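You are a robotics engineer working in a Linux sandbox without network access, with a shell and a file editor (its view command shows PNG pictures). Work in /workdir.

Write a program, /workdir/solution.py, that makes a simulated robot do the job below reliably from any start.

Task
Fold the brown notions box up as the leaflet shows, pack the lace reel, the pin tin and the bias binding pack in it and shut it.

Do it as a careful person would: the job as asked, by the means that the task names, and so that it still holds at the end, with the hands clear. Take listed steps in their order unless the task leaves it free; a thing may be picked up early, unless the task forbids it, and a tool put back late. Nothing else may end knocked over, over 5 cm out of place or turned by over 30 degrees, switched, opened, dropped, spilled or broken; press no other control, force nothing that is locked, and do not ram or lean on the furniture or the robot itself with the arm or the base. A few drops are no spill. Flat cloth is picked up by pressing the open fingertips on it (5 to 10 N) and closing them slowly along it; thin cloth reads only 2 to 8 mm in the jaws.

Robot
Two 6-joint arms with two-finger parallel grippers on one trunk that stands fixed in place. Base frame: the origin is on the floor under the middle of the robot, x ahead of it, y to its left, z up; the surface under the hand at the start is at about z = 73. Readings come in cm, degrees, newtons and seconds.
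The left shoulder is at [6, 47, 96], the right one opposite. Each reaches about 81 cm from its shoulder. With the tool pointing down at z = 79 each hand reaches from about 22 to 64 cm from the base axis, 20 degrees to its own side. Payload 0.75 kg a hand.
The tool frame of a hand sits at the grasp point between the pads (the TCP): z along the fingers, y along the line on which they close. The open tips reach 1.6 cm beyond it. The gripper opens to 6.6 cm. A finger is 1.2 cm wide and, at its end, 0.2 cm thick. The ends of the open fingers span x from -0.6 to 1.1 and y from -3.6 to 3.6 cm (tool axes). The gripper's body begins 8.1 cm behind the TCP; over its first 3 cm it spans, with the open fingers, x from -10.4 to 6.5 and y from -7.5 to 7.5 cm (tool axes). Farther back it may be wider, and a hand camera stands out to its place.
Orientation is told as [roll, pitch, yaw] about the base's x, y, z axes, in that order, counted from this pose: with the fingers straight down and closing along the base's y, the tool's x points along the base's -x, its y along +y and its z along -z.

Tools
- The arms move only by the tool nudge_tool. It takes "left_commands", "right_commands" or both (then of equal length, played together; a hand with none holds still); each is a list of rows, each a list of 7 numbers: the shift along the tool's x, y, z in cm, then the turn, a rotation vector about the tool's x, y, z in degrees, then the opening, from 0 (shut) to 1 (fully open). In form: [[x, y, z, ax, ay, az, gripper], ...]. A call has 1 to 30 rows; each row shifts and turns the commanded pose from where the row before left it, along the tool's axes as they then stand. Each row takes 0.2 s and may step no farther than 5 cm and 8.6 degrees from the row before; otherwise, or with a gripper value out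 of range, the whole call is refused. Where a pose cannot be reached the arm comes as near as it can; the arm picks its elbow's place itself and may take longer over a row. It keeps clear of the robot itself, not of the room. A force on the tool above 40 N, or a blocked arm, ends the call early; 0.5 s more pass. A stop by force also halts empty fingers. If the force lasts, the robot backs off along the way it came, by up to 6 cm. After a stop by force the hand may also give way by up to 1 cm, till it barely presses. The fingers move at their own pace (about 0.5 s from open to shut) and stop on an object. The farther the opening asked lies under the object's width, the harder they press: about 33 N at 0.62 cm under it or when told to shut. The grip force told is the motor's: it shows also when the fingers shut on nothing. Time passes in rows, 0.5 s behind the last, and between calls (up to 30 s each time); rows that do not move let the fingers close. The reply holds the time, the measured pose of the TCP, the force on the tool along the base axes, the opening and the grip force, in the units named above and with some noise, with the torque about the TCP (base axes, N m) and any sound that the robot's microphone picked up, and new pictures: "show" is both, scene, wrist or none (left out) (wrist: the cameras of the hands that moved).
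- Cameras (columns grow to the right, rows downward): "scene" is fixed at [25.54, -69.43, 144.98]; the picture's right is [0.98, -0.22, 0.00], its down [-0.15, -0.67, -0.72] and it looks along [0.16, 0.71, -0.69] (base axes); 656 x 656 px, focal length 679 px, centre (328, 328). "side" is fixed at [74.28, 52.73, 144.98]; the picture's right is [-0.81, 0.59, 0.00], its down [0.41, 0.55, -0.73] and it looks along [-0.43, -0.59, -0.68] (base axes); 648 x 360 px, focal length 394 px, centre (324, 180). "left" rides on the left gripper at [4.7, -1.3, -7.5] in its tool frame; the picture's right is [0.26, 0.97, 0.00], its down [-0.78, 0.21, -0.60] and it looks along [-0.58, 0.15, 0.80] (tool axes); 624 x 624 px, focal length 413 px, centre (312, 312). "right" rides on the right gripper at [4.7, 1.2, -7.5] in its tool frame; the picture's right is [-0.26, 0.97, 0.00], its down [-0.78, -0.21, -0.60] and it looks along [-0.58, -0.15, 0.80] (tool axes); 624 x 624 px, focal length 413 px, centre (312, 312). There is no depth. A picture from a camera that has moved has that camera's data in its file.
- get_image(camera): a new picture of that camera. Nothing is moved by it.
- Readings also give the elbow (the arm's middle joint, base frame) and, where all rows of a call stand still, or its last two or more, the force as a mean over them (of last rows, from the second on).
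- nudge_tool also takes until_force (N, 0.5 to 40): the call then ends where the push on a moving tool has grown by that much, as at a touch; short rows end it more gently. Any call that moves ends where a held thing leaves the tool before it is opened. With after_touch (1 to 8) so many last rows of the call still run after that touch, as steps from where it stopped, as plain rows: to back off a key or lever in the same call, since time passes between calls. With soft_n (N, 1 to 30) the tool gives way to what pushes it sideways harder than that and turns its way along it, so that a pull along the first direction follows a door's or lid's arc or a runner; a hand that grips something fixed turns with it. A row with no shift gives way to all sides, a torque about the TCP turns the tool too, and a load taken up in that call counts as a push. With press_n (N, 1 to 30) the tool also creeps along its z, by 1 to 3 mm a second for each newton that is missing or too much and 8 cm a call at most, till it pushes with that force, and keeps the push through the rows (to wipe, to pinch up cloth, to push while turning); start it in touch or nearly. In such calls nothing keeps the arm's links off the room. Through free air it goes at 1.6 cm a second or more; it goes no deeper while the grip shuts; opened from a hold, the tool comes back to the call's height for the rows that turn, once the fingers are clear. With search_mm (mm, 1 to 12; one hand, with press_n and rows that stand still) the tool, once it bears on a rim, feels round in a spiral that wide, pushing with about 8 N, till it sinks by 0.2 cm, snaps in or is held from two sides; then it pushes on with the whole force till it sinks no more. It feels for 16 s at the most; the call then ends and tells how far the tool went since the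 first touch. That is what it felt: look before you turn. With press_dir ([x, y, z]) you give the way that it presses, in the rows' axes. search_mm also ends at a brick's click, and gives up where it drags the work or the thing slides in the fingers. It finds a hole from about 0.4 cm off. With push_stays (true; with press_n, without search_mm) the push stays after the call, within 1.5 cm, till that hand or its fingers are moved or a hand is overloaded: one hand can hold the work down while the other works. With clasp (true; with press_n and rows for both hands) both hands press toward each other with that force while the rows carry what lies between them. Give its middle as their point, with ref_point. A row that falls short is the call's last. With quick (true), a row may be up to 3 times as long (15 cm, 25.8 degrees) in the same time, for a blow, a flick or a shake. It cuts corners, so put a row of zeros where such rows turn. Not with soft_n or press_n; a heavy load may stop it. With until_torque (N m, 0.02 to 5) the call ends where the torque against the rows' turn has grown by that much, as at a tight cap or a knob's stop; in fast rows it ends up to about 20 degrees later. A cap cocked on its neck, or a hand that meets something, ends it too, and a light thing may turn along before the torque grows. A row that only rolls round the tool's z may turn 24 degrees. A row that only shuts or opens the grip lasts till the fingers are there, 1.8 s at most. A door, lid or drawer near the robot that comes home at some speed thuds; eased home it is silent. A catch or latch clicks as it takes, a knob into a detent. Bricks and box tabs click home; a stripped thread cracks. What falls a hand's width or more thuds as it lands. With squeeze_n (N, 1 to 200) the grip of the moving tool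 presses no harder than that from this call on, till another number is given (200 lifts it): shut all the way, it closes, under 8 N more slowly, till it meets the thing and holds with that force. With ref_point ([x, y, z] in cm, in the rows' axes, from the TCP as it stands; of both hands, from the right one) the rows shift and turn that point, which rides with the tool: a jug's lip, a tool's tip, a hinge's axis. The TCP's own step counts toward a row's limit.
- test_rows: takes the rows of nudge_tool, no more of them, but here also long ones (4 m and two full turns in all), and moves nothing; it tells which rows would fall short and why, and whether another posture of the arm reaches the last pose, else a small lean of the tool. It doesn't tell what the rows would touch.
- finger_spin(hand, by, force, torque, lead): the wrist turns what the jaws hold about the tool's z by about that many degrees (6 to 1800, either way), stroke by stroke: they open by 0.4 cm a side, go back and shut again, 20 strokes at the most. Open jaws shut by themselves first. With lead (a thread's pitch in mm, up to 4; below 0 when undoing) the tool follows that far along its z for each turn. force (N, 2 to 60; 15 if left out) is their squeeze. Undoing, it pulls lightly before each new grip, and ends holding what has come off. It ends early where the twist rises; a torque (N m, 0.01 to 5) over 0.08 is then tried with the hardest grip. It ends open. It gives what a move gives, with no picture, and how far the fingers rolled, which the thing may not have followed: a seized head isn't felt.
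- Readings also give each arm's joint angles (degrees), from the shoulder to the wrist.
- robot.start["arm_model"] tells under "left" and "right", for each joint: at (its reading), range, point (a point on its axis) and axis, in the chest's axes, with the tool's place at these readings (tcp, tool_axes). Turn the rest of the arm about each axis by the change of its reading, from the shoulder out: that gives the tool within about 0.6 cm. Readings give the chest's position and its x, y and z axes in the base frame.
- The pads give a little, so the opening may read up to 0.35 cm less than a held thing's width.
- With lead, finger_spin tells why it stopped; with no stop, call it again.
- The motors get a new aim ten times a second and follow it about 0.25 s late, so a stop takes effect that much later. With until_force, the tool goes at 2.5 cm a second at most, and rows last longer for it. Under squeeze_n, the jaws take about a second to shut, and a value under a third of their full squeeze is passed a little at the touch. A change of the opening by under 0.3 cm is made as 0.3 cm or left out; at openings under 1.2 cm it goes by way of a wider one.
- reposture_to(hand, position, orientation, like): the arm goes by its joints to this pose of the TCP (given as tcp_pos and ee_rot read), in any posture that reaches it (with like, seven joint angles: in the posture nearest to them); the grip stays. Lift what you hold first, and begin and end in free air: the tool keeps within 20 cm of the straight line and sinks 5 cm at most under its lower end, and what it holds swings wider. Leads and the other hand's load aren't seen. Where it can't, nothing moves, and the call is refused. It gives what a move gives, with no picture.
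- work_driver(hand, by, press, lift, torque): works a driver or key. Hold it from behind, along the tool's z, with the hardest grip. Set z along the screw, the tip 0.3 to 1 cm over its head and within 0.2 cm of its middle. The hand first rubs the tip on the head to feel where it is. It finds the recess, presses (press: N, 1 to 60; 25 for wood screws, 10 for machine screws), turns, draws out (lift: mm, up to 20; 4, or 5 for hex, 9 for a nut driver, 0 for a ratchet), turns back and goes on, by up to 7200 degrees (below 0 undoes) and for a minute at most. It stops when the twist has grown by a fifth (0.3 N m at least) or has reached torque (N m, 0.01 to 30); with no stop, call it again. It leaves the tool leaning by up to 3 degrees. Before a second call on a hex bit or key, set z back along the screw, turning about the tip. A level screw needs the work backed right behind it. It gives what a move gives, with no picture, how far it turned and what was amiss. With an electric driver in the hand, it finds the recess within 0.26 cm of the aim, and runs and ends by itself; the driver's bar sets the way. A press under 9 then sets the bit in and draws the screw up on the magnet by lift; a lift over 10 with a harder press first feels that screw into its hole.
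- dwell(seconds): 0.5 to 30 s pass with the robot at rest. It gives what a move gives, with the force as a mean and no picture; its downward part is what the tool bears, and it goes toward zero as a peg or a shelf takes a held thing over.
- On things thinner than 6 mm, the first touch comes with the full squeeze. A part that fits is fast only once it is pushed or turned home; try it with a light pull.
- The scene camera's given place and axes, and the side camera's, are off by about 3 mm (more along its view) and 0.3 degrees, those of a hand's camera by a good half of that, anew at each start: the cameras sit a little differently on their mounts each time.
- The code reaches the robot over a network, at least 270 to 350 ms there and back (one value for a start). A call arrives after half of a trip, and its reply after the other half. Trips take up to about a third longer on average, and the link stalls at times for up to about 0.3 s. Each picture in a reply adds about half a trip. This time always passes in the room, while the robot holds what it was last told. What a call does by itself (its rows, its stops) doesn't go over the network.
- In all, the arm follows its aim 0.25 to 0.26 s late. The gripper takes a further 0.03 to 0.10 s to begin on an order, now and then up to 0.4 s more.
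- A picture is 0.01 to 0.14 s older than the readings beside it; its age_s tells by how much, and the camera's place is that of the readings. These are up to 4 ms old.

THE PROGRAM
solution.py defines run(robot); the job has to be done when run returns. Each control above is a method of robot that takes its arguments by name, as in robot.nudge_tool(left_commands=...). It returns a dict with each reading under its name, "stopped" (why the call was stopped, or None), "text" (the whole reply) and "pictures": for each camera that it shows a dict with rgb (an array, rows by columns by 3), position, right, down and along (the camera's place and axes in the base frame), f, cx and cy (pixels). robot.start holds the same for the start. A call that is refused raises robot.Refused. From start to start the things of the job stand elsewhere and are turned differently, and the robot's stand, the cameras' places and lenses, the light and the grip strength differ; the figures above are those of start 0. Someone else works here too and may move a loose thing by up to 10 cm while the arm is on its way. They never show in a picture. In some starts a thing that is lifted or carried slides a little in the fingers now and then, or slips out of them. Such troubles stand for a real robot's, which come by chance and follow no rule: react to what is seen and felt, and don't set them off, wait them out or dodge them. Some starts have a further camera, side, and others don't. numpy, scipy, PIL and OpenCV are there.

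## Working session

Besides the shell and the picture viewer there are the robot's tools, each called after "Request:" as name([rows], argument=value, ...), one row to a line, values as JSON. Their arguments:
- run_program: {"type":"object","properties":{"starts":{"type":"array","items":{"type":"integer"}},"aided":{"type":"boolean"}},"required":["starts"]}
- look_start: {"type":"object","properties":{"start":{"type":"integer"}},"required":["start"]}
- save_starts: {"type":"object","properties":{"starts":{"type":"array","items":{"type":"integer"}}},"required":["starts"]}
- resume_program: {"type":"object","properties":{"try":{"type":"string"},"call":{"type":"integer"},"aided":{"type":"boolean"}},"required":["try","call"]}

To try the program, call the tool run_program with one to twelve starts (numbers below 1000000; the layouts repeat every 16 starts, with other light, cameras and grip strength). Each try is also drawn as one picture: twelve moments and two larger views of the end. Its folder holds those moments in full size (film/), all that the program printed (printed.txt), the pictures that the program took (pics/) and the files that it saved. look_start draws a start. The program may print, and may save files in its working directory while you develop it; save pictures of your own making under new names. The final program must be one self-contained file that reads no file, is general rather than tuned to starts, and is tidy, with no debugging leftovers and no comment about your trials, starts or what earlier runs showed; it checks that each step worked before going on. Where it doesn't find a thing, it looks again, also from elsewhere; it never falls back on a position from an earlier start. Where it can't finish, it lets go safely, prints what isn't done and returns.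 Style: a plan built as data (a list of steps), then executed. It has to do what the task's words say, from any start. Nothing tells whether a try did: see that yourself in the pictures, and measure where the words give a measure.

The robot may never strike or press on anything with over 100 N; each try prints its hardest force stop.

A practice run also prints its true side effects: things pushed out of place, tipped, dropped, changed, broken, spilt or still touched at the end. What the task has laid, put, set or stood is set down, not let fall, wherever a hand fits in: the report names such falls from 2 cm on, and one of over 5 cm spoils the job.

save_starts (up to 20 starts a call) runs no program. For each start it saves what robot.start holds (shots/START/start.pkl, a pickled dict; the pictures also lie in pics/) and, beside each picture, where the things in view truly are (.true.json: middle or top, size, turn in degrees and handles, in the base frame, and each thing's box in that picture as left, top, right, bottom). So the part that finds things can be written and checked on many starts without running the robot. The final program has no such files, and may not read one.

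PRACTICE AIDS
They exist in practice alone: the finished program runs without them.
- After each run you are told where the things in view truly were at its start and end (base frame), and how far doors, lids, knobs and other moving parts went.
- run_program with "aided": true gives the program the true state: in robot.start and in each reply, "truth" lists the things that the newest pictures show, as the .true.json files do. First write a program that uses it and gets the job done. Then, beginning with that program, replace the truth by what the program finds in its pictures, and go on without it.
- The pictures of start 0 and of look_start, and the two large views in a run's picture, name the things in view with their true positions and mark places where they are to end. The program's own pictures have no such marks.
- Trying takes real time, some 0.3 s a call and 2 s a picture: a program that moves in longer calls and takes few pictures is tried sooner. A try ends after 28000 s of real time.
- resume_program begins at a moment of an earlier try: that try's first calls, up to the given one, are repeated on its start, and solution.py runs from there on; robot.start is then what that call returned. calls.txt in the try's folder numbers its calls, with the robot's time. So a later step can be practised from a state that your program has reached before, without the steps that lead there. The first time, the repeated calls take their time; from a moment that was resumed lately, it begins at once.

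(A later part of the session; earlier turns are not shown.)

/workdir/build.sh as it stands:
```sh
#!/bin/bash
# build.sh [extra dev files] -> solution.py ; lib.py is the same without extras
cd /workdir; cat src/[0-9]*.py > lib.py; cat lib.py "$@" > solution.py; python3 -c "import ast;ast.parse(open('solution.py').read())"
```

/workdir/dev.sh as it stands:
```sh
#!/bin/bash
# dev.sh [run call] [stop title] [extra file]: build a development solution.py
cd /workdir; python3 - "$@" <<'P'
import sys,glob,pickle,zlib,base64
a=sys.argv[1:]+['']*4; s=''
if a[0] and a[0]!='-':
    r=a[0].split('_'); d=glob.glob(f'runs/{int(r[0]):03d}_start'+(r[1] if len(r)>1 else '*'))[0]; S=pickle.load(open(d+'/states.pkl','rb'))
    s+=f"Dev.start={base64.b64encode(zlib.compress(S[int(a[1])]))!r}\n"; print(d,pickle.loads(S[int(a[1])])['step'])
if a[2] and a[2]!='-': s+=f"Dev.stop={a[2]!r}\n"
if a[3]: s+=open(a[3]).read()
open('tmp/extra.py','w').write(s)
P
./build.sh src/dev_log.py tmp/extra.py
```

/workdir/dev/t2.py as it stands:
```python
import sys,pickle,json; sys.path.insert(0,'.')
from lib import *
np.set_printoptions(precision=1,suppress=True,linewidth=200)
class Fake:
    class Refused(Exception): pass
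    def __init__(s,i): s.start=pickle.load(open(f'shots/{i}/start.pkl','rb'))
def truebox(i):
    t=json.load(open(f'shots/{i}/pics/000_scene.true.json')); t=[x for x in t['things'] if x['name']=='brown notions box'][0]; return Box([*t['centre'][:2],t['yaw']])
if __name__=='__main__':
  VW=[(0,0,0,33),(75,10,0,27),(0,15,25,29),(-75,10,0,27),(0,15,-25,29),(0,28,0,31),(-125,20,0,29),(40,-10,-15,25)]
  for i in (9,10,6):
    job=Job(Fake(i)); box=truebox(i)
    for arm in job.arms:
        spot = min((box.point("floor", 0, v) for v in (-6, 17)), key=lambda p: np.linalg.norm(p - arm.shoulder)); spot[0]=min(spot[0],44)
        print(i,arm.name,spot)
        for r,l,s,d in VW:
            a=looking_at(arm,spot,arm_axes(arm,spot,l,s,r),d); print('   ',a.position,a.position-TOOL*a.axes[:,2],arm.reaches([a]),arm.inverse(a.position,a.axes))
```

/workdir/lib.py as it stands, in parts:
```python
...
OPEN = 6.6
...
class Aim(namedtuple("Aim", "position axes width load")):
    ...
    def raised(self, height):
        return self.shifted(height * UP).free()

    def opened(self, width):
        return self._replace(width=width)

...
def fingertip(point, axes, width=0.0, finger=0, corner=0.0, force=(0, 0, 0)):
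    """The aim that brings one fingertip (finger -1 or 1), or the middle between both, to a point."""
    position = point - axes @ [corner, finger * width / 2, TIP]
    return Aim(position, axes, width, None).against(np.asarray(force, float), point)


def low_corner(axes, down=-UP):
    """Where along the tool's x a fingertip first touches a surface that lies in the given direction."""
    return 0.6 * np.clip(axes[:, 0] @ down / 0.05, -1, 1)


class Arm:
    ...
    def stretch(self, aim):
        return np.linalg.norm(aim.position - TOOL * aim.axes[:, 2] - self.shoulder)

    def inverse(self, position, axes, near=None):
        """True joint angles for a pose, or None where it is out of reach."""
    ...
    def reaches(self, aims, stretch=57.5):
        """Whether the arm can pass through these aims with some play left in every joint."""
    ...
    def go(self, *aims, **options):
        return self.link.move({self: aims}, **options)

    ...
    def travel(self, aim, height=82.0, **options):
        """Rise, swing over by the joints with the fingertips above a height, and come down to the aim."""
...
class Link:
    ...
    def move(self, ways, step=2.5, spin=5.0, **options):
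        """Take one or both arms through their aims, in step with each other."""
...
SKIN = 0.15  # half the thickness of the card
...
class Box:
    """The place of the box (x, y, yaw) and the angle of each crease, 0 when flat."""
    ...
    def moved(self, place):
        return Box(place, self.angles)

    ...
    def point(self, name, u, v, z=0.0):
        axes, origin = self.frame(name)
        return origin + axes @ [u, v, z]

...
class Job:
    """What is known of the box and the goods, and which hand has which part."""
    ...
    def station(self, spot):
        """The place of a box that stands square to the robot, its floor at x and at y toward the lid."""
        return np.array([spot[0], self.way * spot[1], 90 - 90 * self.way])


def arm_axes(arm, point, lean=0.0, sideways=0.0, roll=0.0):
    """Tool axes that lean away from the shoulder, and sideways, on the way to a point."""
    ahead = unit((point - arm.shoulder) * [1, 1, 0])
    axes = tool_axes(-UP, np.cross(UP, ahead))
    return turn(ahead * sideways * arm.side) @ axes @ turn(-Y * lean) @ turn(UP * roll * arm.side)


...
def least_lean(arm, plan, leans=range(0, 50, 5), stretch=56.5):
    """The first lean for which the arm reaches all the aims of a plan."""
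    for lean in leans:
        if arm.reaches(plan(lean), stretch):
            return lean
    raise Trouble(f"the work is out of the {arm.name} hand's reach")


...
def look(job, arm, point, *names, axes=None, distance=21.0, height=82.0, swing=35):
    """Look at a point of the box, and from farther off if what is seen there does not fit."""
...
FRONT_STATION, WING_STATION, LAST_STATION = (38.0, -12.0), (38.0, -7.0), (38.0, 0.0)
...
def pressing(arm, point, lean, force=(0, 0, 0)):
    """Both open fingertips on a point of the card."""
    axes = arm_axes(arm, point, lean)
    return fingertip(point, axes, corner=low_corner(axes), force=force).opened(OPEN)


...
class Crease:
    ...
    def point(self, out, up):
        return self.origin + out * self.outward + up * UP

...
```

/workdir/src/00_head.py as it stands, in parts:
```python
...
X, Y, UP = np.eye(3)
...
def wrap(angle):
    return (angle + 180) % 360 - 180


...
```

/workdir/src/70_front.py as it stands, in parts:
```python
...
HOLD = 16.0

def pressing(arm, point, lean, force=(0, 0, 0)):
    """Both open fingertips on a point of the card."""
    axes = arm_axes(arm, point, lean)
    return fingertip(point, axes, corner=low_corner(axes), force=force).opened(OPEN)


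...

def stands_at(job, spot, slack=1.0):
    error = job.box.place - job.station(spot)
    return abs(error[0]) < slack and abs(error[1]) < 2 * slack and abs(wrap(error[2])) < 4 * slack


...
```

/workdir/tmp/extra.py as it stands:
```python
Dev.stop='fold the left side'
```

```bash
cd /workdir && cat dev/ld.py; tail -20 runs/078_start5/printed.txt; tail -12 runs/078_start13/printed.txt; cat dev/back.py; cat dev/e42.py
```

```text
import sys,pickle,json,glob,os,time; sys.path.insert(0,'.'); sys.path.insert(0,'dev')
from lib import *
from t1 import draw,sheet
from t2 import Fake
np.set_printoptions(precision=2,suppress=True,linewidth=220)
def folder(run):
    return run if os.path.isdir(run) else sorted(glob.glob(f'runs/{int(run.split("_")[0]):03d}_start'+(run.split('_')[1] if '_' in run else '*')))[0]
def load(run):
    d=folder(run); out=[]; f=open(d+'/log.pkl','rb')
    while True:
        try: out.append(pickle.load(f))
        except Exception: break
    for e,fn in zip(out,[p for p in sorted(glob.glob(d+'/pics/*.png'),key=lambda p:int(os.path.basename(p).split('_')[0]))][-len(out):]): e['file']=fn
    return d,out
def view(d,e,errors=None):
    job=Job(Fake(0)); job.link.readings.update(e['rd'])
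    for a,x in zip(job.arms,errors if errors is not None else e['errors']): a.errors=x
    for a,x in zip(job.arms,e.get('shift',[])): a.camera_shift=x
    (k,p),=e['pics'].items(); fn=e['file']; assert k in fn
    rgb=cv2.imread(fn)[...,::-1].copy()
    return View(dict(p,rgb=rgb),{'left':job.arms[0],'right':job.arms[1]}.get(k))
def tbox(e,base=None):
    t=e['truth']; return {k:t[k]['now'] for k in PANELS if k in t and 'now' in t[k]}
0:find the blank #42 t=74 [ 43.4  -3.1 -21.5] [ 0.2  0.1 -0.5]
42:find the goods #54 t=97 [ 43.4  -3.1 -21.5] [ 0.2  0.1 -0.5]
54:get the lace reel out of t #67 t=121 [ 43.4  -3.1 -21.5] [ 0.2  0.1 -0.5]
67:get the pin tin out of the #80 t=146 [ 43.4  -3.1 -21.5] [ 0.2  0.1 -0.5]
80:get the bias binding pack  #94 t=175 [ 43.4  -3.1 -21.5] [ 0.2  0.1 -0.5]
94:lay the blank ready #98 t=183 [ 43.3  -3.1 -21.4] [ 0.1  0.1 -0.4]
lay the blank ready: the work is out of the right hand's reach
102:lay the blank ready #105 t=196 [ 43.3  -3.1 -21.5] [ 0.1  0.1 -0.5]
lay the blank ready: the work is out of the right hand's reach
108:lay the blank ready #111 t=207 [ 43.3  -3.1 -21.6] [ 0.1  0.1 -0.6]
lay the blank ready: the work is out of the right hand's reach
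114:lay the blank ready #117 t=219 [ 43.3  -3.1 -21.5] [ 0.1  0.1 -0.5]
lay the blank ready: the work is out of the right hand's reach
120:lay the blank ready #123 t=231 [ 43.3  -3.1 -21.5] [ 0.1  0.1 -0.5]
lay the blank ready: the work is out of the right hand's reach
Not done: lay the blank ready; fold the right side up; fold the left side up; fold the right front ear in; fold the left front ear in; fold the right back ear in; fold the left back ear in; crease the inner wall; fold the front wall up; roll the inner wall over; lock the tabs
54:get the bias binding pack  #67 t=120 [37.8 -3.9 34.9] [-0.3  0.4 -0.1]
67:lay the blank ready #70 t=124 [37.8 -3.9 34.9] [-0.3  0.4 -0.1]
lay the blank ready: the work is out of the left hand's reach
72:lay the blank ready #74 t=130 [37.8 -4.  34.9] [-0.3  0.3 -0.1]
lay the blank ready: the work is out of the left hand's reach
76:lay the blank ready #78 t=135 [37.8 -4.  34.9] [-0.3  0.3 -0.1]
lay the blank ready: the work is out of the left hand's reach
80:lay the blank ready #82 t=140 [37.8 -4.  34.9] [-0.3  0.3 -0.1]
lay the blank ready: the work is out of the left hand's reach
84:lay the blank ready #86 t=146 [37.7 -4.  34.9] [-0.4  0.3 -0.1]
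lay the blank ready: the work is out of the left hand's reach
Not done: lay the blank ready; fold the right side up; fold the left side up; fold the right front ear in; fold the left front ear in; fold the right back ear in; fold the left back ear in; crease the inner wall; fold the front wall up; roll the inner wall over; lock the tabs
def wallgrip(s,u=0,lam=0,g=0,up=0,b=None):
    b=b or s.b; Q,c=b.T('F'); p=c+Q@[u,-6.55,4.8-2.6]
    R=frame(-UP,Q[:,1])
    if R[:,0]@(shoulder('right')-p)<0: R=R@Rz(180)
    return at(p+up*UP,R@Ry(lam),g=g,xc=0)
def seize(s):
    s.travel('right',wallgrip(s,g=4,up=4),z=84); s.go(right=[wallgrip(s,g=4),*[wallgrip(s)]*4],step=1.5)
def shove(s,pose):
    b=Box(pose,s.b.ang); w=wallgrip(s,b=b); s.go(right=[wallgrip(s,up=.1),wallgrip(s,b=b,up=.1),w,(*w[:3],wrench((8*UP,0*UP)))],step=1.5); s.b=b; s.see()
def flatten(s,h,k,F=10,r=3.2):
    O,e,n=s.b.hinge(k); lam,sg=s.pick_lean(h,k,0,(-1,0,1)); R=hinge_tool(e,0,lam,sg)
    def P(th,out=0,F=0,z=0):
        c,sn=cs(th); N=e*sn-n*c; return at(O+r*(e*c+n*sn)+N*(.15+out)+z*UP,R,F=F*N)
    G=lambda *W,**kw:s.go(**{h:list(W)},**kw); th=s.b.ang[k]
    s.travel(h,P(th,1.5,z=3),z=83); G(P(th,1.5),*[P(f,.3,3) for f in(90,105,120,135,150,165)],P(176,0,F),P(176,0,F),step=1,log=0); s.peek(h,'crush')
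    G(*[P(f,.3,0) for f in(165,150,135,120,105,90)],P(80,1.5),P(80,1.5,z=3),step=1,log=0); s.see(h,'done')
def hold_right(s):
    a=s.arm['right']; a.g=0
def slant(s,sv,lam,roll=0):
    Q=Rz(s.b.pose[2]); c,sn=cs(lam); z=Q@[0,sv*sn,-c]
    return frame(z,np.cross(UP,Q@[0,sv,0]))@Rz(roll)
def raise_back(s):
    O,e,n=s.b.hinge('FW'); O=O-.15*UP; ax=np.cross(e,UP)
    p,R=wallgrip(s)[:2]
    def tl(t): Q=rv(-ax*t); return (O+Q@(p-O),Q@R,0)
    RL=slant(s,-1,55); B=s.b.but()
    def L(bw,lid=0,r=10.5,out=0,F=0):
        b=B.but(BW=bw,LID=lid); Q,_=b.T('LID'); return at(b.pt('LID',0,11.7+r,-.15-out),RL,g=3,xc=-.6,F=-F*Q[:,2])
    w=L(10); s.travel('left',(w[0]+10*Rz(B.pose[2])[:,1],*w[1:]))
    s.go(right=[tl(t) for t in(5,10,15)]); s.peek('scene','tilt')
    s.go(left=[w,L(25),L(30)],right=[tl(15),tl(15),tl(10)]); s.peek('scene','under')
    s.go(left=[L(35),L(40),L(45)],right=[tl(5),tl(0),(*tl(0),wrench((8*UP,0*UP)))])
    s.go(left=[L(55,F=1),L(65,F=1),L(75,F=1),L(85,F=1.5),L(90,F=2),L(90,10,F=2)]); s.peek('left','up'); s.peek('scene')
    s.go(left=[L(f) for f in(80,70,60,50,40)]+[L(40,out=2)]); s.see('scene','rest')
def ear_sweep(s,h,k,R,th0,top=172,r=3.6,z=3.2):
    su=PANELS[PANELS[k][0]][2][0]; ev=PANELS[k][2][1]; B=s.b.but()
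    def P(f,out=0,up=0,F=0):
        b=B.but(**{k:f}); Q,_=b.T(k); N=-Q[:,2]; n=R.T@N
        sup=abs(n[0])*.75+abs(n[1])*1.0
        return at(b.pt(k,su*(8.65+z),ev*(6.57+r),-.15-sup-out)+up*UP,R,xc=0,F=F*N)
    G=lambda *W,**kw:s.go(**{h:list(W)},**kw)
    s.travel(h,P(th0,1,4),z=84); G(P(th0,1),*[P(f,F=1.5) for f in np.linspace(th0,top,8)],step=1.5); s.peek(h,'swept')
    G(*[P(f,.3) for f in np.linspace(top,90,6)],P(85,1),P(85,1,4),step=1.5,log=0); s.see(h,'done')
def shut(s):
    B=s.b.but(); RL=slant(s,-1,50); RR=slant(s,1,63); V=Rz(B.pose[2])[:,1]
    def L(bw,lid=0,r=10.5,out=0,F=0,fw=0,R=RL):
        b=s.b.but(BW=bw,LID=lid); Q,_=b.T('LID'); return at(b.pt('LID',0,11.7+r,-.15-out),R,g=4,xc=.6*np.clip((R[:,0]@Q[:,2])/.2,-1,1),F=-F*Q[:,2]+fw*V)
    def Rt(v,z,F=0): return at(s.b.pt('F',0,v,z),RR,g=4,xc=-.6,F=-F*V)
    p,R=s.arm['right'].want(); s.go(right=[(p,R,3),(p,R,3),(p+5*UP,R,3)],log=0)
    def S(v,up=0,F=0): return at(s.b.pt('F',0,v,4.85+up),RR,g=4,xc=.6,F=F*UP)
    s.travel('right',S(-5.4,3),z=83); s.go(right=[S(-5.4,.5),S(-5.4),S(-5.4,F=16)],step=1)
    bw=s.b.ang['BW']
    s.go(left=[L(bw,out=1.5),*[L(f,F=1) for f in(55,65,75,85)],L(90,F=2),L(90,12,F=2),L(90,24,9,F=2)]); s.peek('scene','up')
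    s.go(left=[L(90,36,8,F=2),L(90,45,7.5,F=2),L(90,56,7,F=2)]); s.peek('scene','56')
    s.go(right=[S(-5.4),S(-5.6,.6),S(-8,.8)]); s.see('scene','released')
    s.go(left=[L(90,62,7,F=2),L(90,68,7,F=2)]); s.peek('right','68')
    s.go(left=[L(90,73,7,F=6)]); s.see('right','landed')
    s.go(right=[Rt(-6.8,6.6,0),Rt(-5.9,6.6,3),Rt(-5.5,6.6,5)],step=.5); s.peek('right','pushed')
    s.go(left=[L(90,77,7,F=8)],step=1); s.peek('right','in'); s.peek('scene')
    s.go(right=[Rt(-8,7),Rt(-12,10)],step=1); s.peek('right','free')
    s.go(left=[L(90,85,8,F=6),L(90,90,9,F=8)],step=1); s.peek('right','down')
    s.go(left=[L(90,90,9,F=20)]*2); s.peek('right','pressed')
    s.go(left=[L(90,90,9),L(90,90,9,out=4),L(90,90,9,out=8)]); s.see('right','off'); s.see('scene')
def ear_sweep(s,h,k,R,th0,top=172,r=3.6,z=3.2):
    su=PANELS[PANELS[k][0]][2][0]; ev=PANELS[k][2][1]; B=s.b.but()
    def P(f,out=0,up=0,F=0):
        b=B.but(**{k:f}); Q,_=b.T(k); N=-Q[:,2]; n=R.T@N
        sup=abs(n[0])*.75+abs(n[1])*1.0
        return at(b.pt(k,su*(8.65+z),ev*(6.57+r),-.15-sup-out)+up*UP,R,xc=0,F=F*N)
    G=lambda *W,**kw:s.go(**{h:list(W)},**kw)
    s.travel(h,P(th0,1,4),z=84); G(P(th0,1),*[P(f,F=1.5) for f in np.linspace(th0,top,8)],step=1.5); s.peek(h,'swept')
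    G(*[P(f,.3) for f in np.linspace(top,90,6)],P(85,1),P(85,1,4),step=1.5,log=0); s.see(h,'done')
def shut(s):
    V=Rz(s.b.pose[2])[:,1]; RR=slant(s,1,63); RO=-90
    def RL(t): return slant(s,-1,t,RO)
    sg=1 if RL(0)[:,1]@V>0 else -1
    def L(bw,lid=0,r=10.5,out=0,F=0,t=50,w=0):
        b=s.b.but(BW=bw,LID=lid); Q,_=b.T('LID'); return at(b.pt('LID',0,11.7+r,-.15-out),RL(t),w,-sg,xc=0,F=-F*Q[:,2])
    def S(v,up=0,F=0): return at(s.b.pt('F',0,v,4.85+up),RR,g=4,xc=.6,F=F*UP)
    def T(lid,F=0,fw=0,out=0):
        b=s.b.but(BW=90,LID=lid); return at(b.pt('LID',0,11.7+.7,-.15-out),RL(90-lid),6.6,sg,xc=0,F=F*UP+fw*V)
    def P(lid,fl,F=0,out=0,z=5.4):
        b=s.b.but(BW=90,LID=lid,FL=fl); Q,c=b.T('F'); t=Q.T@(b.pt('FL',0,28.4,-.15)-c); ph=np.clip(lid+fl-90-75,-20,5)
        R=slant(s,1,ph+23,90)
        if R[0,0]>0: R=slant(s,1,ph+23,-90)
        z=max(z,t[2]-2); v=t[1]+(t[2]-z)*np.tan(np.radians(ph))-.2-out; p=c+Q@[0,v,z]; w=at(p,R,g=0,xc=0); f=Q@[0,-F*cs(ph+20)[0],-F*cs(ph+20)[1]]
        return (*w[:3],wrench((f,c+Q@t-w[0])))
    def say(tag,cam='right'):
        s.see(cam,tag); b=s.b; Q,c=b.T('F'); p,R=s.true('right'); pl,Rl=s.true('left'); print('      tip',(Q.T@(b.pt('FL',0,28.4,-.15)-c))[1:],'finger',Q.T@(p+1.6*R[:,2]-c),'rear',Q.T@(pl+Rl@[0,sg*3.3,1.6]-c))
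    p,R=s.arm['right'].want(); s.go(right=[(p,R,3),(p,R,3),(p+5*UP,R,3)],log=0)
    s.travel('right',S(-5.8,3),z=83); s.go(right=[S(-5.8,.5),S(-5.8),S(-5.8,F=16)],step=1)
    bw=39; w=L(bw,out=2.5); s.go(left=[w],joint=True)
    s.go(left=[*[L(f,F=1,out=.2) for f in(45,55,65,75,85)],L(90,F=2,out=.2),L(90,12,9.5,F=2,out=.2,w=3),L(90,24,8.3,F=2,w=6.6),L(90,36,7.3,F=2,w=6.6)]); s.peek('scene','36')
    s.go(left=[T(45,2,2),T(53,2,2),T(61,3,2),T(61,12,3)]); say('61','scene')
    s.go(right=[S(-5.8),S(-6,.6),S(-9,.6),S(-13,1)]); say('released')
    s.go(left=[T(64,15,3)]); s.go(right=[P(64,49,out=2.5)],joint=True); s.go(right=[P(64,49,out=.7)]*4); say('ready')
    s.go(right=[P(64,55,1.5),P(64,70,3.5),P(64,85,5.5)],left=[T(64,15,3),T(64,15,4),T(64,15,5)],step=.5); say('85')
    s.go(right=[P(64,100,6.5),P(65,108,6.5)],left=[T(64,15,5),T(65,15,5)],step=.5); say('108')
    s.go(right=[P(69,107,6.5),P(72,105,6.5)],left=[T(70,15,5),T(76,15,5)],step=.5); say('in'); s.peek('scene')
    s.go(right=[P(72,105,0,out=.5),P(72,105,0,out=4,z=6)],left=[T(77,15,3),T(78,15,2)]); say('free')
    s.go(left=[T(85,15,1),T(92,15,0)],step=1); say('down')
    s.go(left=[T(92),T(90,out=2),T(90,out=6)]); say('off'); s.see('scene')
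def run(robot):
    s=Ex(robot,9,[39.4,4,0],dict(LS=89,RS=89,LF=90,RF=90,FW=89,WT=90,IW=89,LB=92,RB=88,LW=94,RW=93,FL=49,BW=39),['left','right'])
    shut(s)
```

```bash
cd /workdir && cat dev/t2.py | head -30; cat > tmp/a.py <<'E'
import sys; sys.path.insert(0,'dev')
from ld import *
job=Job(Fake(0))
for place in ([43.3,-3.1,-21.5],[37.8,-3.9,34.9],[41.5,4.6,-34],[46.2,9.1,4],[48.4,-3,1],[43.5,-15.4,163],[44.3,-8.8,28]):
    job.box=start=Box(place); goal=start.moved(job.station(FRONT_STATION)); change=goal.place-start.place; change[2]=wrap(change[2])
    for arm,v in ((job.back,20),(job.front,-5)):
        pts=[start.moved(start.place+s*change).point('floor',0,v,SKIN) for s in (0,.5,1)]
        print(place,arm.name,np.array(pts)[[0,2],:2].round(0).tolist())
        for lean in (0,10,20,30,40):
            A=[pressing(arm,p,lean) for p in pts]
            print('   ',lean,arm.reaches(A,56.5),[round(arm.stretch(a),1) for a in A],[None if arm.inverse(a.position,a.axes) is None else arm.inverse(a.position,a.axes)[[1,4]].round(0).tolist() for a in A])
E
python3 tmp/a.py
```

```text
import sys,pickle,json; sys.path.insert(0,'.')
from lib import *
np.set_printoptions(precision=1,suppress=True,linewidth=200)
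class Fake:
    class Refused(Exception): pass
    def __init__(s,i): s.start=pickle.load(open(f'shots/{i}/start.pkl','rb'))
def truebox(i):
    t=json.load(open(f'shots/{i}/pics/000_scene.true.json')); t=[x for x in t['things'] if x['name']=='brown notions box'][0]; return Box([*t['centre'][:2],t['yaw']])
if __name__=='__main__':
  VW=[(0,0,0,33),(75,10,0,27),(0,15,25,29),(-75,10,0,27),(0,15,-25,29),(0,28,0,31),(-125,20,0,29),(40,-10,-15,25)]
  for i in (9,10,6):
    job=Job(Fake(i)); box=truebox(i)
    for arm in job.arms:
        spot = min((box.point("floor", 0, v) for v in (-6, 17)), key=lambda p: np.linalg.norm(p - arm.shoulder)); spot[0]=min(spot[0],44)
        print(i,arm.name,spot)
        for r,l,s,d in VW:
            a=looking_at(arm,spot,arm_axes(arm,spot,l,s,r),d); print('   ',a.position,a.position-TOOL*a.axes[:,2],arm.reaches([a]),arm.inverse(a.position,a.axes))
[43.3, -3.1, -21.5] left [[51.0, 16.0], [38.0, 8.0]]
    0 True [np.float64(54.6), np.float64(51.9), np.float64(50.5)] [[55.0, 63.0], [49.0, 57.0], [47.0, 55.0]]
    10 True [np.float64(51.5), np.float64(48.7), np.float64(47.3)] [[49.0, 46.0], [44.0, 42.0], [42.0, 39.0]]
    20 True [np.float64(47.9), np.float64(45.1), np.float64(43.7)] [[44.0, 29.0], [40.0, 25.0], [38.0, 23.0]]
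    30 False [np.float64(44.5), np.float64(41.8), np.float64(40.4)] [[41.0, 12.0], [38.0, 8.0], [36.0, 6.0]]
    40 False [np.float64(41.6), np.float64(38.9), np.float64(37.5)] [None, None, None]
[43.3, -3.1, -21.5] right [[41.0, -8.0], [38.0, -17.0]]
    0 True [np.float64(52.9), np.float64(48.3), np.float64(43.9)] [[51.0, 59.0], [43.0, 51.0], [37.0, 44.0]]
    10 True [np.float64(49.8), np.float64(45.1), np.float64(40.7)] [[46.0, 43.0], [39.0, 36.0], [34.0, 30.0]]
    20 True [np.float64(46.1), np.float64(41.5), np.float64(37.1)] [[42.0, 26.0], [36.0, 20.0], [31.0, 14.0]]
    30 False [np.float64(42.8), np.float64(38.2), np.float64(33.8)] [[39.0, 9.0], [34.0, 3.0], None]
    40 False [np.float64(39.9), np.float64(35.3), np.float64(31.0)] [None, None, None]
[37.8, -3.9, 34.9] left [[26.0, 13.0], [38.0, 8.0]]
    0 True [np.float64(40.1), np.float64(44.3), np.float64(50.5)] [[32.0, 39.0], [38.0, 45.0], [47.0, 55.0]]
    10 True [np.float64(36.9), np.float64(41.1), np.float64(47.3)] [[29.0, 25.0], [34.0, 30.0], [42.0, 39.0]]
    20 False [np.float64(33.3), np.float64(37.5), np.float64(43.7)] [[27.0, 9.0], [31.0, 14.0], [38.0, 23.0]]
    30 False [np.float64(30.0), np.float64(34.2), np.float64(40.4)] [None, None, [36.0, 6.0]]
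    40 False [np.float64(27.3), np.float64(31.4), np.float64(37.5)] [None, None, None]
[37.8, -3.9, 34.9] right [[41.0, -8.0], [38.0, -17.0]]
    0 True [np.float64(52.2), np.float64(47.9), np.float64(43.9)] [[50.0, 58.0], [43.0, 50.0], [37.0, 44.0]]
    10 True [np.float64(49.0), np.float64(44.7), np.float64(40.7)] [[45.0, 42.0], [39.0, 35.0], [34.0, 30.0]]
    20 True [np.float64(45.4), np.float64(41.1), np.float64(37.1)] [[41.0, 25.0], [35.0, 19.0], [31.0, 14.0]]
    30 False [np.float64(42.1), np.float64(37.8), np.float64(33.8)] [[38.0, 8.0], [34.0, 2.0], None]
    40 False [np.float64(39.2), np.float64(34.9), np.float64(31.0)] [None, None, None]
[41.5, 4.6, -34] left [[53.0, 21.0], [38.0, 8.0]]
    0 True [np.float64(53.4), np.float64(50.7), np.float64(50.5)] [[52.0, 60.0], [47.0, 55.0], [47.0, 55.0]]
    10 True [np.float64(50.2), np.float64(47.5), np.float64(47.3)] [[47.0, 44.0], [42.0, 40.0], [42.0, 39.0]]
    20 True [np.float64(46.6), np.float64(43.9), np.float64(43.7)] [[42.0, 27.0], [39.0, 23.0], [38.0, 23.0]]
    30 False [np.float64(43.2), np.float64(40.6), np.float64(40.4)] [[40.0, 10.0], [37.0, 6.0], [36.0, 6.0]]
    40 False [np.float64(40.4), np.float64(37.7), np.float64(37.5)] [None, None, None]
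[41.5, 4.6, -34] right [[39.0, 0.0], [38.0, -17.0]]
    0 False [np.float64(57.6), np.float64(50.3), np.float64(43.9)] [[62.0, 71.0], [47.0, 54.0], [37.0, 44.0]]
    10 True [np.float64(54.5), np.float64(47.1), np.float64(40.7)] [[55.0, 52.0], [42.0, 39.0], [34.0, 30.0]]
    20 True [np.float64(50.9), np.float64(43.5), np.float64(37.1)] [[49.0, 34.0], [38.0, 22.0], [31.0, 14.0]]
    30 False [np.float64(47.5), np.float64(40.2), np.float64(33.8)] [[45.0, 17.0], [36.0, 6.0], None]
    40 False [np.float64(44.6), np.float64(37.3), np.float64(31.0)] [None, None, None]
[46.2, 9.1, 4] left [[45.0, 29.0], [38.0, 8.0]]
    0 True [np.float64(42.8), np.float64(45.4), np.float64(50.5)] [[36.0, 43.0], [39.0, 47.0], [47.0, 55.0]]
    10 True [np.float64(39.6), np.float64(42.3), np.float64(47.3)] [[32.0, 28.0], [35.0, 32.0], [42.0, 39.0]]
    20 True [np.float64(36.0), np.float64(38.7), np.float64(43.7)] [[30.0, 12.0], [32.0, 16.0], [38.0, 23.0]]
    30 False [np.float64(32.7), np.float64(35.4), np.float64(40.4)] [None, None, [36.0, 6.0]]
    40 False [np.float64(29.9), np.float64(32.5), np.float64(37.5)] [None, None, None]
[46.2, 9.1, 4] right [[47.0, 4.0], [38.0, -17.0]]
    0 False [np.float64(65.3), np.float64(54.4), np.float64(43.9)] [None, [54.0, 62.0], [37.0, 44.0]]
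    10 False [np.float64(62.1), np.float64(51.3), np.float64(40.7)] [None, [48.0, 46.0], [34.0, 30.0]]
    20 False [np.float64(58.5), np.float64(47.6), np.float64(37.1)] [[66.0, 52.0], [44.0, 29.0], [31.0, 14.0]]
    30 False [np.float64(55.1), np.float64(44.3), np.float64(33.8)] [[58.0, 31.0], [41.0, 12.0], None]
    40 False [np.float64(52.2), np.float64(41.4), np.float64(31.0)] [[55.0, 13.0], None, None]
[48.4, -3, 1] left [[48.0, 17.0], [38.0, 8.0]]
    0 True [np.float64(51.7), np.float64(50.6), np.float64(50.5)] [[49.0, 57.0], [47.0, 55.0], [47.0, 55.0]]
    10 True [np.float64(48.5), np.float64(47.5), np.float64(47.3)] [[44.0, 41.0], [42.0, 40.0], [42.0, 39.0]]
    20 True [np.float64(44.9), np.float64(43.9), np.float64(43.7)] [[40.0, 24.0], [39.0, 23.0], [38.0, 23.0]]
    30 False [np.float64(41.6), np.float64(40.5), np.float64(40.4)] [[38.0, 8.0], [37.0, 6.0], [36.0, 6.0]]
    40 False [np.float64(38.7), np.float64(37.7), np.float64(37.5)] [None, None, None]
[48.4, -3, 1] right [[48.0, -8.0], [38.0, -17.0]]
    0 False [np.float64(57.7), np.float64(50.8), np.float64(43.9)] [[62.0, 71.0], [47.0, 55.0], [37.0, 44.0]]
    10 True [np.float64(54.5), np.float64(47.6), np.float64(40.7)] [[55.0, 52.0], [43.0, 40.0], [34.0, 30.0]]
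    20 True [np.float64(50.9), np.float64(44.0), np.float64(37.1)] [[49.0, 34.0], [39.0, 23.0], [31.0, 14.0]]
    30 False [np.float64(47.6), np.float64(40.7), np.float64(33.8)] [[45.0, 17.0], [37.0, 6.0], None]
    40 False [np.float64(44.6), np.float64(37.8), np.float64(31.0)] [None, None, None]
[43.5, -15.4, 163] right [[38.0, -35.0], [38.0, -8.0]]
    0 True [np.float64(34.0), np.float64(40.8), np.float64(50.5)] [[26.0, 31.0], [33.0, 40.0], [47.0, 55.0]]
    10 True [np.float64(30.9), np.float64(37.6), np.float64(47.3)] [[23.0, 17.0], [30.0, 26.0], [42.0, 39.0]]
    20 False [np.float64(27.3), np.float64(34.0), np.float64(43.7)] [[21.0, 1.0], [28.0, 10.0], [38.0, 23.0]]
    30 False [np.float64(24.0), np.float64(30.7), np.float64(40.4)] [None, None, [36.0, 6.0]]
    40 False [np.float64(21.4), np.float64(28.0), np.float64(37.5)] [None, None, None]
[43.5, -15.4, 163] left [[45.0, -11.0], [38.0, 17.0]]
    0 False [np.float64(69.6), np.float64(56.3), np.float64(43.9)] [None, [59.0, 67.0], [37.0, 44.0]]
    10 False [np.float64(66.4), np.float64(53.2), np.float64(40.7)] [None, [52.0, 50.0], [34.0, 30.0]]
    20 False [np.float64(62.8), np.float64(49.6), np.float64(37.1)] [None, [47.0, 32.0], [31.0, 14.0]]
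    30 False [np.float64(59.4), np.float64(46.2), np.float64(33.8)] [None, [44.0, 15.0], None]
    40 False [np.float64(56.4), np.float64(43.3), np.float64(31.0)] [[64.0, 23.0], None, None]
[44.3, -8.8, 28] left [[35.0, 9.0], [38.0, 8.0]]
    0 True [np.float64(47.9), np.float64(48.6), np.float64(50.5)] [[43.0, 50.0], [44.0, 52.0], [47.0, 55.0]]
    10 True [np.float64(44.7), np.float64(45.5), np.float64(47.3)] [[39.0, 35.0], [40.0, 36.0], [42.0, 39.0]]
    20 True [np.float64(41.1), np.float64(41.8), np.float64(43.7)] [[35.0, 19.0], [36.0, 20.0], [38.0, 23.0]]
    30 False [np.float64(37.8), np.float64(38.5), np.float64(40.4)] [[34.0, 2.0], [34.0, 3.0], [36.0, 6.0]]
    40 False [np.float64(34.9), np.float64(35.7), np.float64(37.5)] [None, None, None]
[44.3, -8.8, 28] right [[47.0, -13.0], [38.0, -17.0]]
    0 True [np.float64(52.9), np.float64(48.3), np.float64(43.9)] [[51.0, 59.0], [43.0, 51.0], [37.0, 44.0]]
    10 True [np.float64(49.7), np.float64(45.1), np.float64(40.7)] [[46.0, 43.0], [39.0, 36.0], [34.0, 30.0]]
    20 True [np.float64(46.1), np.float64(41.5), np.float64(37.1)] [[42.0, 26.0], [36.0, 20.0], [31.0, 14.0]]
    30 False [np.float64(42.8), np.float64(38.2), np.float64(33.8)] [[39.0, 9.0], [34.0, 3.0], None]
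    40 False [np.float64(39.9), np.float64(35.3), np.float64(31.0)] [None, None, None]
```

```bash
cd /workdir && python3 - <<'E'
import re
p='src/70_front.py'; s=open(p).read()
a=s.index('def pressing('); b=s.index('def stands_at')
s=s[:a]+'''def pressing(arm, point, force=(0, 0, 0)):
    """Both open fingertips on a point of the card, with the hand leaning away from the other one."""
    def plan(lean):
        axes = arm_axes(arm, point, lean)
        return [fingertip(point, axes, corner=low_corner(axes), force=force).opened(OPEN)]

    return plan(least_lean(arm, plan, sorted(range(0, 50, 3), key=lambda lean: abs(lean - 25))))[0]


def hold_lid(job):
    """Press the flat lid on the table, so that the blank stays where it is."""
    arm, point = job.back, job.box.point("lid", 0, 20, SKIN)
    if arm not in job.holding:
        arm.travel(pressing(arm, point).raised(1), 78)
        arm.go(pressing(arm, point), pressing(arm, point, HOLD * UP), step=1)
        job.holding[arm] = "lid"


def slide_blank(job):
    """Slide the flat blank to its station under the fingertips of both hands."""
    if job.back not in job.holding:
        look(job, job.back, job.box.point("lid", 0, 20), distance=24)
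    start, goal = job.box, job.box.moved(job.station(FRONT_STATION))
    change = goal.place - start.place
    change[2] = wrap(change[2])
    ways = {}
    for arm, v in ((job.back, 20), (job.front, -5)):
        points = [start.moved(start.place + share * change).point("floor", 0, v, SKIN) for share in (0, 0.5, 1)]
        shift = points[-1] - points[0]
        sliding = 13 * (UP - 0.5 * shift / max(1.0, np.linalg.norm(shift)))
        ways[arm] = [pressing(arm, points[0]), pressing(arm, points[0], 13 * UP),
                     *(pressing(arm, point, sliding) for point in points), pressing(arm, points[-1], HOLD * UP)]
        job.holding.pop(arm, None)
        arm.travel(ways[arm][0].raised(1.0), 76)
    job.link.move(ways, step=1.2)
    job.holding[job.back] = "lid"
    job.box = goal
    look(job, job.front, goal.point("floor", 0, -5), distance=25)


'''+s[b:]
open(p,'w').write(s)
E
./dev.sh 78_5 94 "fold the right front ear"
```

```text
runs/078_start5 lay the blank ready
```

Request:
resume_program(try="078_start5", call=94, aided=true)

```text
start 5: the program ran to its end; ended at 265 s after 43 calls; force stops 0; side effects: none; picture: runs/079_start5/film.png
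truly, at the start (base frame, cm): brown notions box middle [43.2, -3.2, 73.1], turned -21.0 degrees; lace reel middle [71.1, 22.8, 73.9], turned 151.0 degrees; brown notions box inside top [43.3, -3.0, 73.3], turned -21.0 degrees; pin tin middle [35.5, -29.9, 73.9], turned 60.0 degrees; bias binding pack middle [41.3, 30.1, 73.8], turned -95.0 degrees; brown notions box inner wall middle [37.9, -17.0, 73.1], turned to 0.0 degrees (shut 90.0, open 0.0); brown notions box left front ear middle [29.5, -8.1, 73.1], turned to -0.0 degrees (shut 90.0, open 0.0); brown notions box wall top middle [38.9, -14.5, 73.1], turned to -0.0 degrees (shut 90.0, open 0.0); brown notions box front wall middle [39.9, -11.9, 73.1], turned to -0.0 degrees (shut 90.0, open 0.0); brown notions box left side middle [32.9, 0.8, 73.1], turned to 0.0 degrees (shut 90.0, open 0.0); brown notions box left back ear middle [36.2, 9.4, 73.1], turned to 0.0 degrees (shut 90.0, open 0.0); brown notions box left lid wing middle [40.5, 17.6, 73.1], turned to 0.0 degrees (shut 90.0, open 0.0); brown notions box right front ear middle [50.1, -16.0, 73.1], turned to -0.0 degrees (shut 90.0, open 0.0); brown notions box right side middle [53.6, -7.2, 73.1], turned to 0.0 degrees (shut 90.0, open 0.0); brown notions box lid middle [49.7, 13.7, 73.1], turned to -0.0 degrees (shut 90.0, open 0.0); brown notions box back wall middle [46.6, 5.5, 73.1], turned to -0.0 degrees (shut 90.0, open 0.0)
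truly, at the end (base frame, cm): brown notions box middle [37.7, -11.8, 73.2], turned -3.0 degrees; lace reel middle [59.9, 29.0, 73.9], turned 153.0 degrees; brown notions box inside top [37.7, -11.6, 73.3], turned -3.0 degrees; pin tin middle [35.7, -34.1, 73.9], turned 83.0 degrees; bias binding pack middle [41.2, 34.9, 73.8], turned -18.0 degrees; brown notions box inner wall middle [36.8, -26.5, 73.2], turned to 0.0 degrees (shut 90.0, open 0.0); brown notions box wall top middle [36.9, -23.9, 73.2], turned to 0.1 degrees (shut 90.0, open 0.0); brown notions box left front ear middle [26.1, -20.6, 73.2], turned to 0.0 degrees (shut 90.0, open 0.0); brown notions box front wall middle [37.1, -21.1, 73.1], turned to -0.0 degrees (shut 90.0, open 0.0); brown notions box lid flap middle [39.3, 14.6, 73.2], turned to 0.1 degrees (shut 90.0, open 0.0); brown notions box right front ear middle [48.1, -22.0, 73.2], turned to 0.0 degrees (shut 90.0, open 0.0); folded red blouse middle [46.8, 51.5, 75.7], turned -89.0 degrees; brown notions box left side middle [26.6, -11.1, 73.2], turned to 0.0 degrees (shut 90.0, open 0.0); folded red blouse middle [47.5, 50.7, 73.9], turned -91.0 degrees; brown notions box left lid wing middle [28.8, 7.2, 73.2], turned to 0.1 degrees (shut 90.0, open 0.0); brown notions box lid middle [38.8, 6.3, 73.1], turned to 0.0 degrees (shut 90.0, open 0.0)
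truly, parts that move: brown notions box inner wall turns from 90 (shut) to 0 (open) degrees: 0 at the start, 0 to 0 on the way, 0 at the end; brown notions box left front ear turns from 90 (shut) to 0 (open) degrees: -0 at the start, -0 to -0 on the way, 0 at the end; brown notions box wall top turns from 90 (shut) to 0 (open) degrees: -0 at the start, -0 to 0.1 on the way, 0.1 at the end; brown notions box front wall turns from 90 (shut) to 0 (open) degrees: -0 at the start, -0 to -0 on the way, -0 at the end; brown notions box left side turns from 90 (shut) to 0 (open) degrees: 0 at the start, 0 to 0 on the way, 0 at the end; brown notions box left back ear turns from 90 (shut) to 0 (open) degrees: 0 at the start, 0 to 0 on the way, 0 at the end; brown notions box left lid wing turns from 90 (shut) to 0 (open) degrees: 0 at the start, 0 to 0.1 on the way, 0.1 at the end; brown notions box right front ear turns from 90 (shut) to 0 (open) degrees: -0 at the start, -0 to -0 on the way, 0 at the end
94:lay the blank ready #103 t=196 [ 38.9  -9.6 -10.7] [ 0.2  0.1 -0.7]
103:lay the blank ready #110 t=210 [ 38.2 -11.2  -6. ] [0.2 0.2 0. ]
110:lay the blank ready #117 t=224 [ 38.1 -11.5  -5. ] [0.2 0.1 0. ]
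117:lay the blank ready #124 t=238 [ 37.9 -11.5  -4.4] [ 0.1  0.1 -0.4]
124:lay the blank ready #131 t=252 [ 37.9 -11.7  -4.1] [ 0.2  0.  -0.1]
Not done: lay the blank ready; fold the right side up; fold the left side up; fold the right front ear in; fold the left front ear in; fold the right back ear in; fold the left back ear in; crease the inner wall; fold the front wall up; roll the inner wall over; lock the tabs
```

```bash
cd /workdir && grep -n "def shift" -A16 dev/ops.py; cat runs/079_start5/calls.txt | tail -45 | cut -c1-220 | head -24; ls runs/079_start5
```

```text
161:    def shift(s,d):
162-        W={}
163-        for h in SIDE:
164-            p,R=s.arm[h].want(); r=R@[corner(R,-UP),0,1.6]; u=-.5*14*unit(d); F=lambda f:wrench((f,r))
165-            W[h]=[(p,R,0,F(14*UP)),(p,R,0,F(14*UP+u)),(p+d,R,0,F(14*UP+u)),(p+d,R,0,F(16*UP))]
166-        s.go(**W,step=.7); s.see('right','shifted')
167-    def regain(s,h,F):
168-        a=s.arm[h]; p,R=a.want(); s.anchor(h,p+1.5*UP,R)
169-    def crush(s,h,k,t,F=14,r=4.2):
170-        O,e,n=s.b.hinge(k); O=O+t*np.cross(e,n); lam,sg=s.pick_lean(h,k,t,(-1,0,1)); R=hinge_tool(e,0,lam,sg)
171-        def P(th,out=0,F=0,z=0):
172-            c,sn=cs(th); N=e*sn-n*c; return at(O+r*(e*c+n*sn)+N*(.15+out)+z*UP,R,F=F*N)
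173-        G=lambda *W,**kw:s.go(**{h:list(W)},**kw); th=s.b.ang[k]
174-        s.travel(h,P(th,1.3,z=3),z=83); G(P(th,1.3),*[P(f,.3,3) for f in(90,105,120,135)],step=1,log=0)
175-        G(*[P(142,.1,4)]*8,press_n=F,press_dir=[float(x) for x in R.T@(-.8*UP-.6*e)]); s.peek(h,'crush')
176-        G(*[P(f,1,0) for f in(135,120,105,90,80)],P(75,2),P(75,2,z=3),step=1,log=0); s.anchor(h); s.see(h,'done')
93 174.6 s nudge_tool
94 175.0 s get_image
95 176.5 s nudge_tool
96 179.7 s nudge_tool
97 180.0 s get_image
98 183.1 s nudge_tool
99 186.1 s nudge_tool
100 191.3 s nudge_tool
101 193.6 s nudge_tool
102 195.5 s nudge_tool
103 195.9 s get_image
104 198.2 s nudge_tool
105 199.7 s nudge_tool
106 202.2 s nudge_tool
107 205.9 s nudge_tool
108 208.2 s nudge_tool
109 210.1 s nudge_tool
110 210.4 s get_image
111 212.7 s nudge_tool
112 214.2 s nudge_tool
113 216.9 s nudge_tool
114 219.9 s nudge_tool
115 222.2 s nudge_tool
116 224.1 s nudge_tool
calls.txt
film
film.png
log.pkl
pics
printed.txt
solution.py
states.pkl
```

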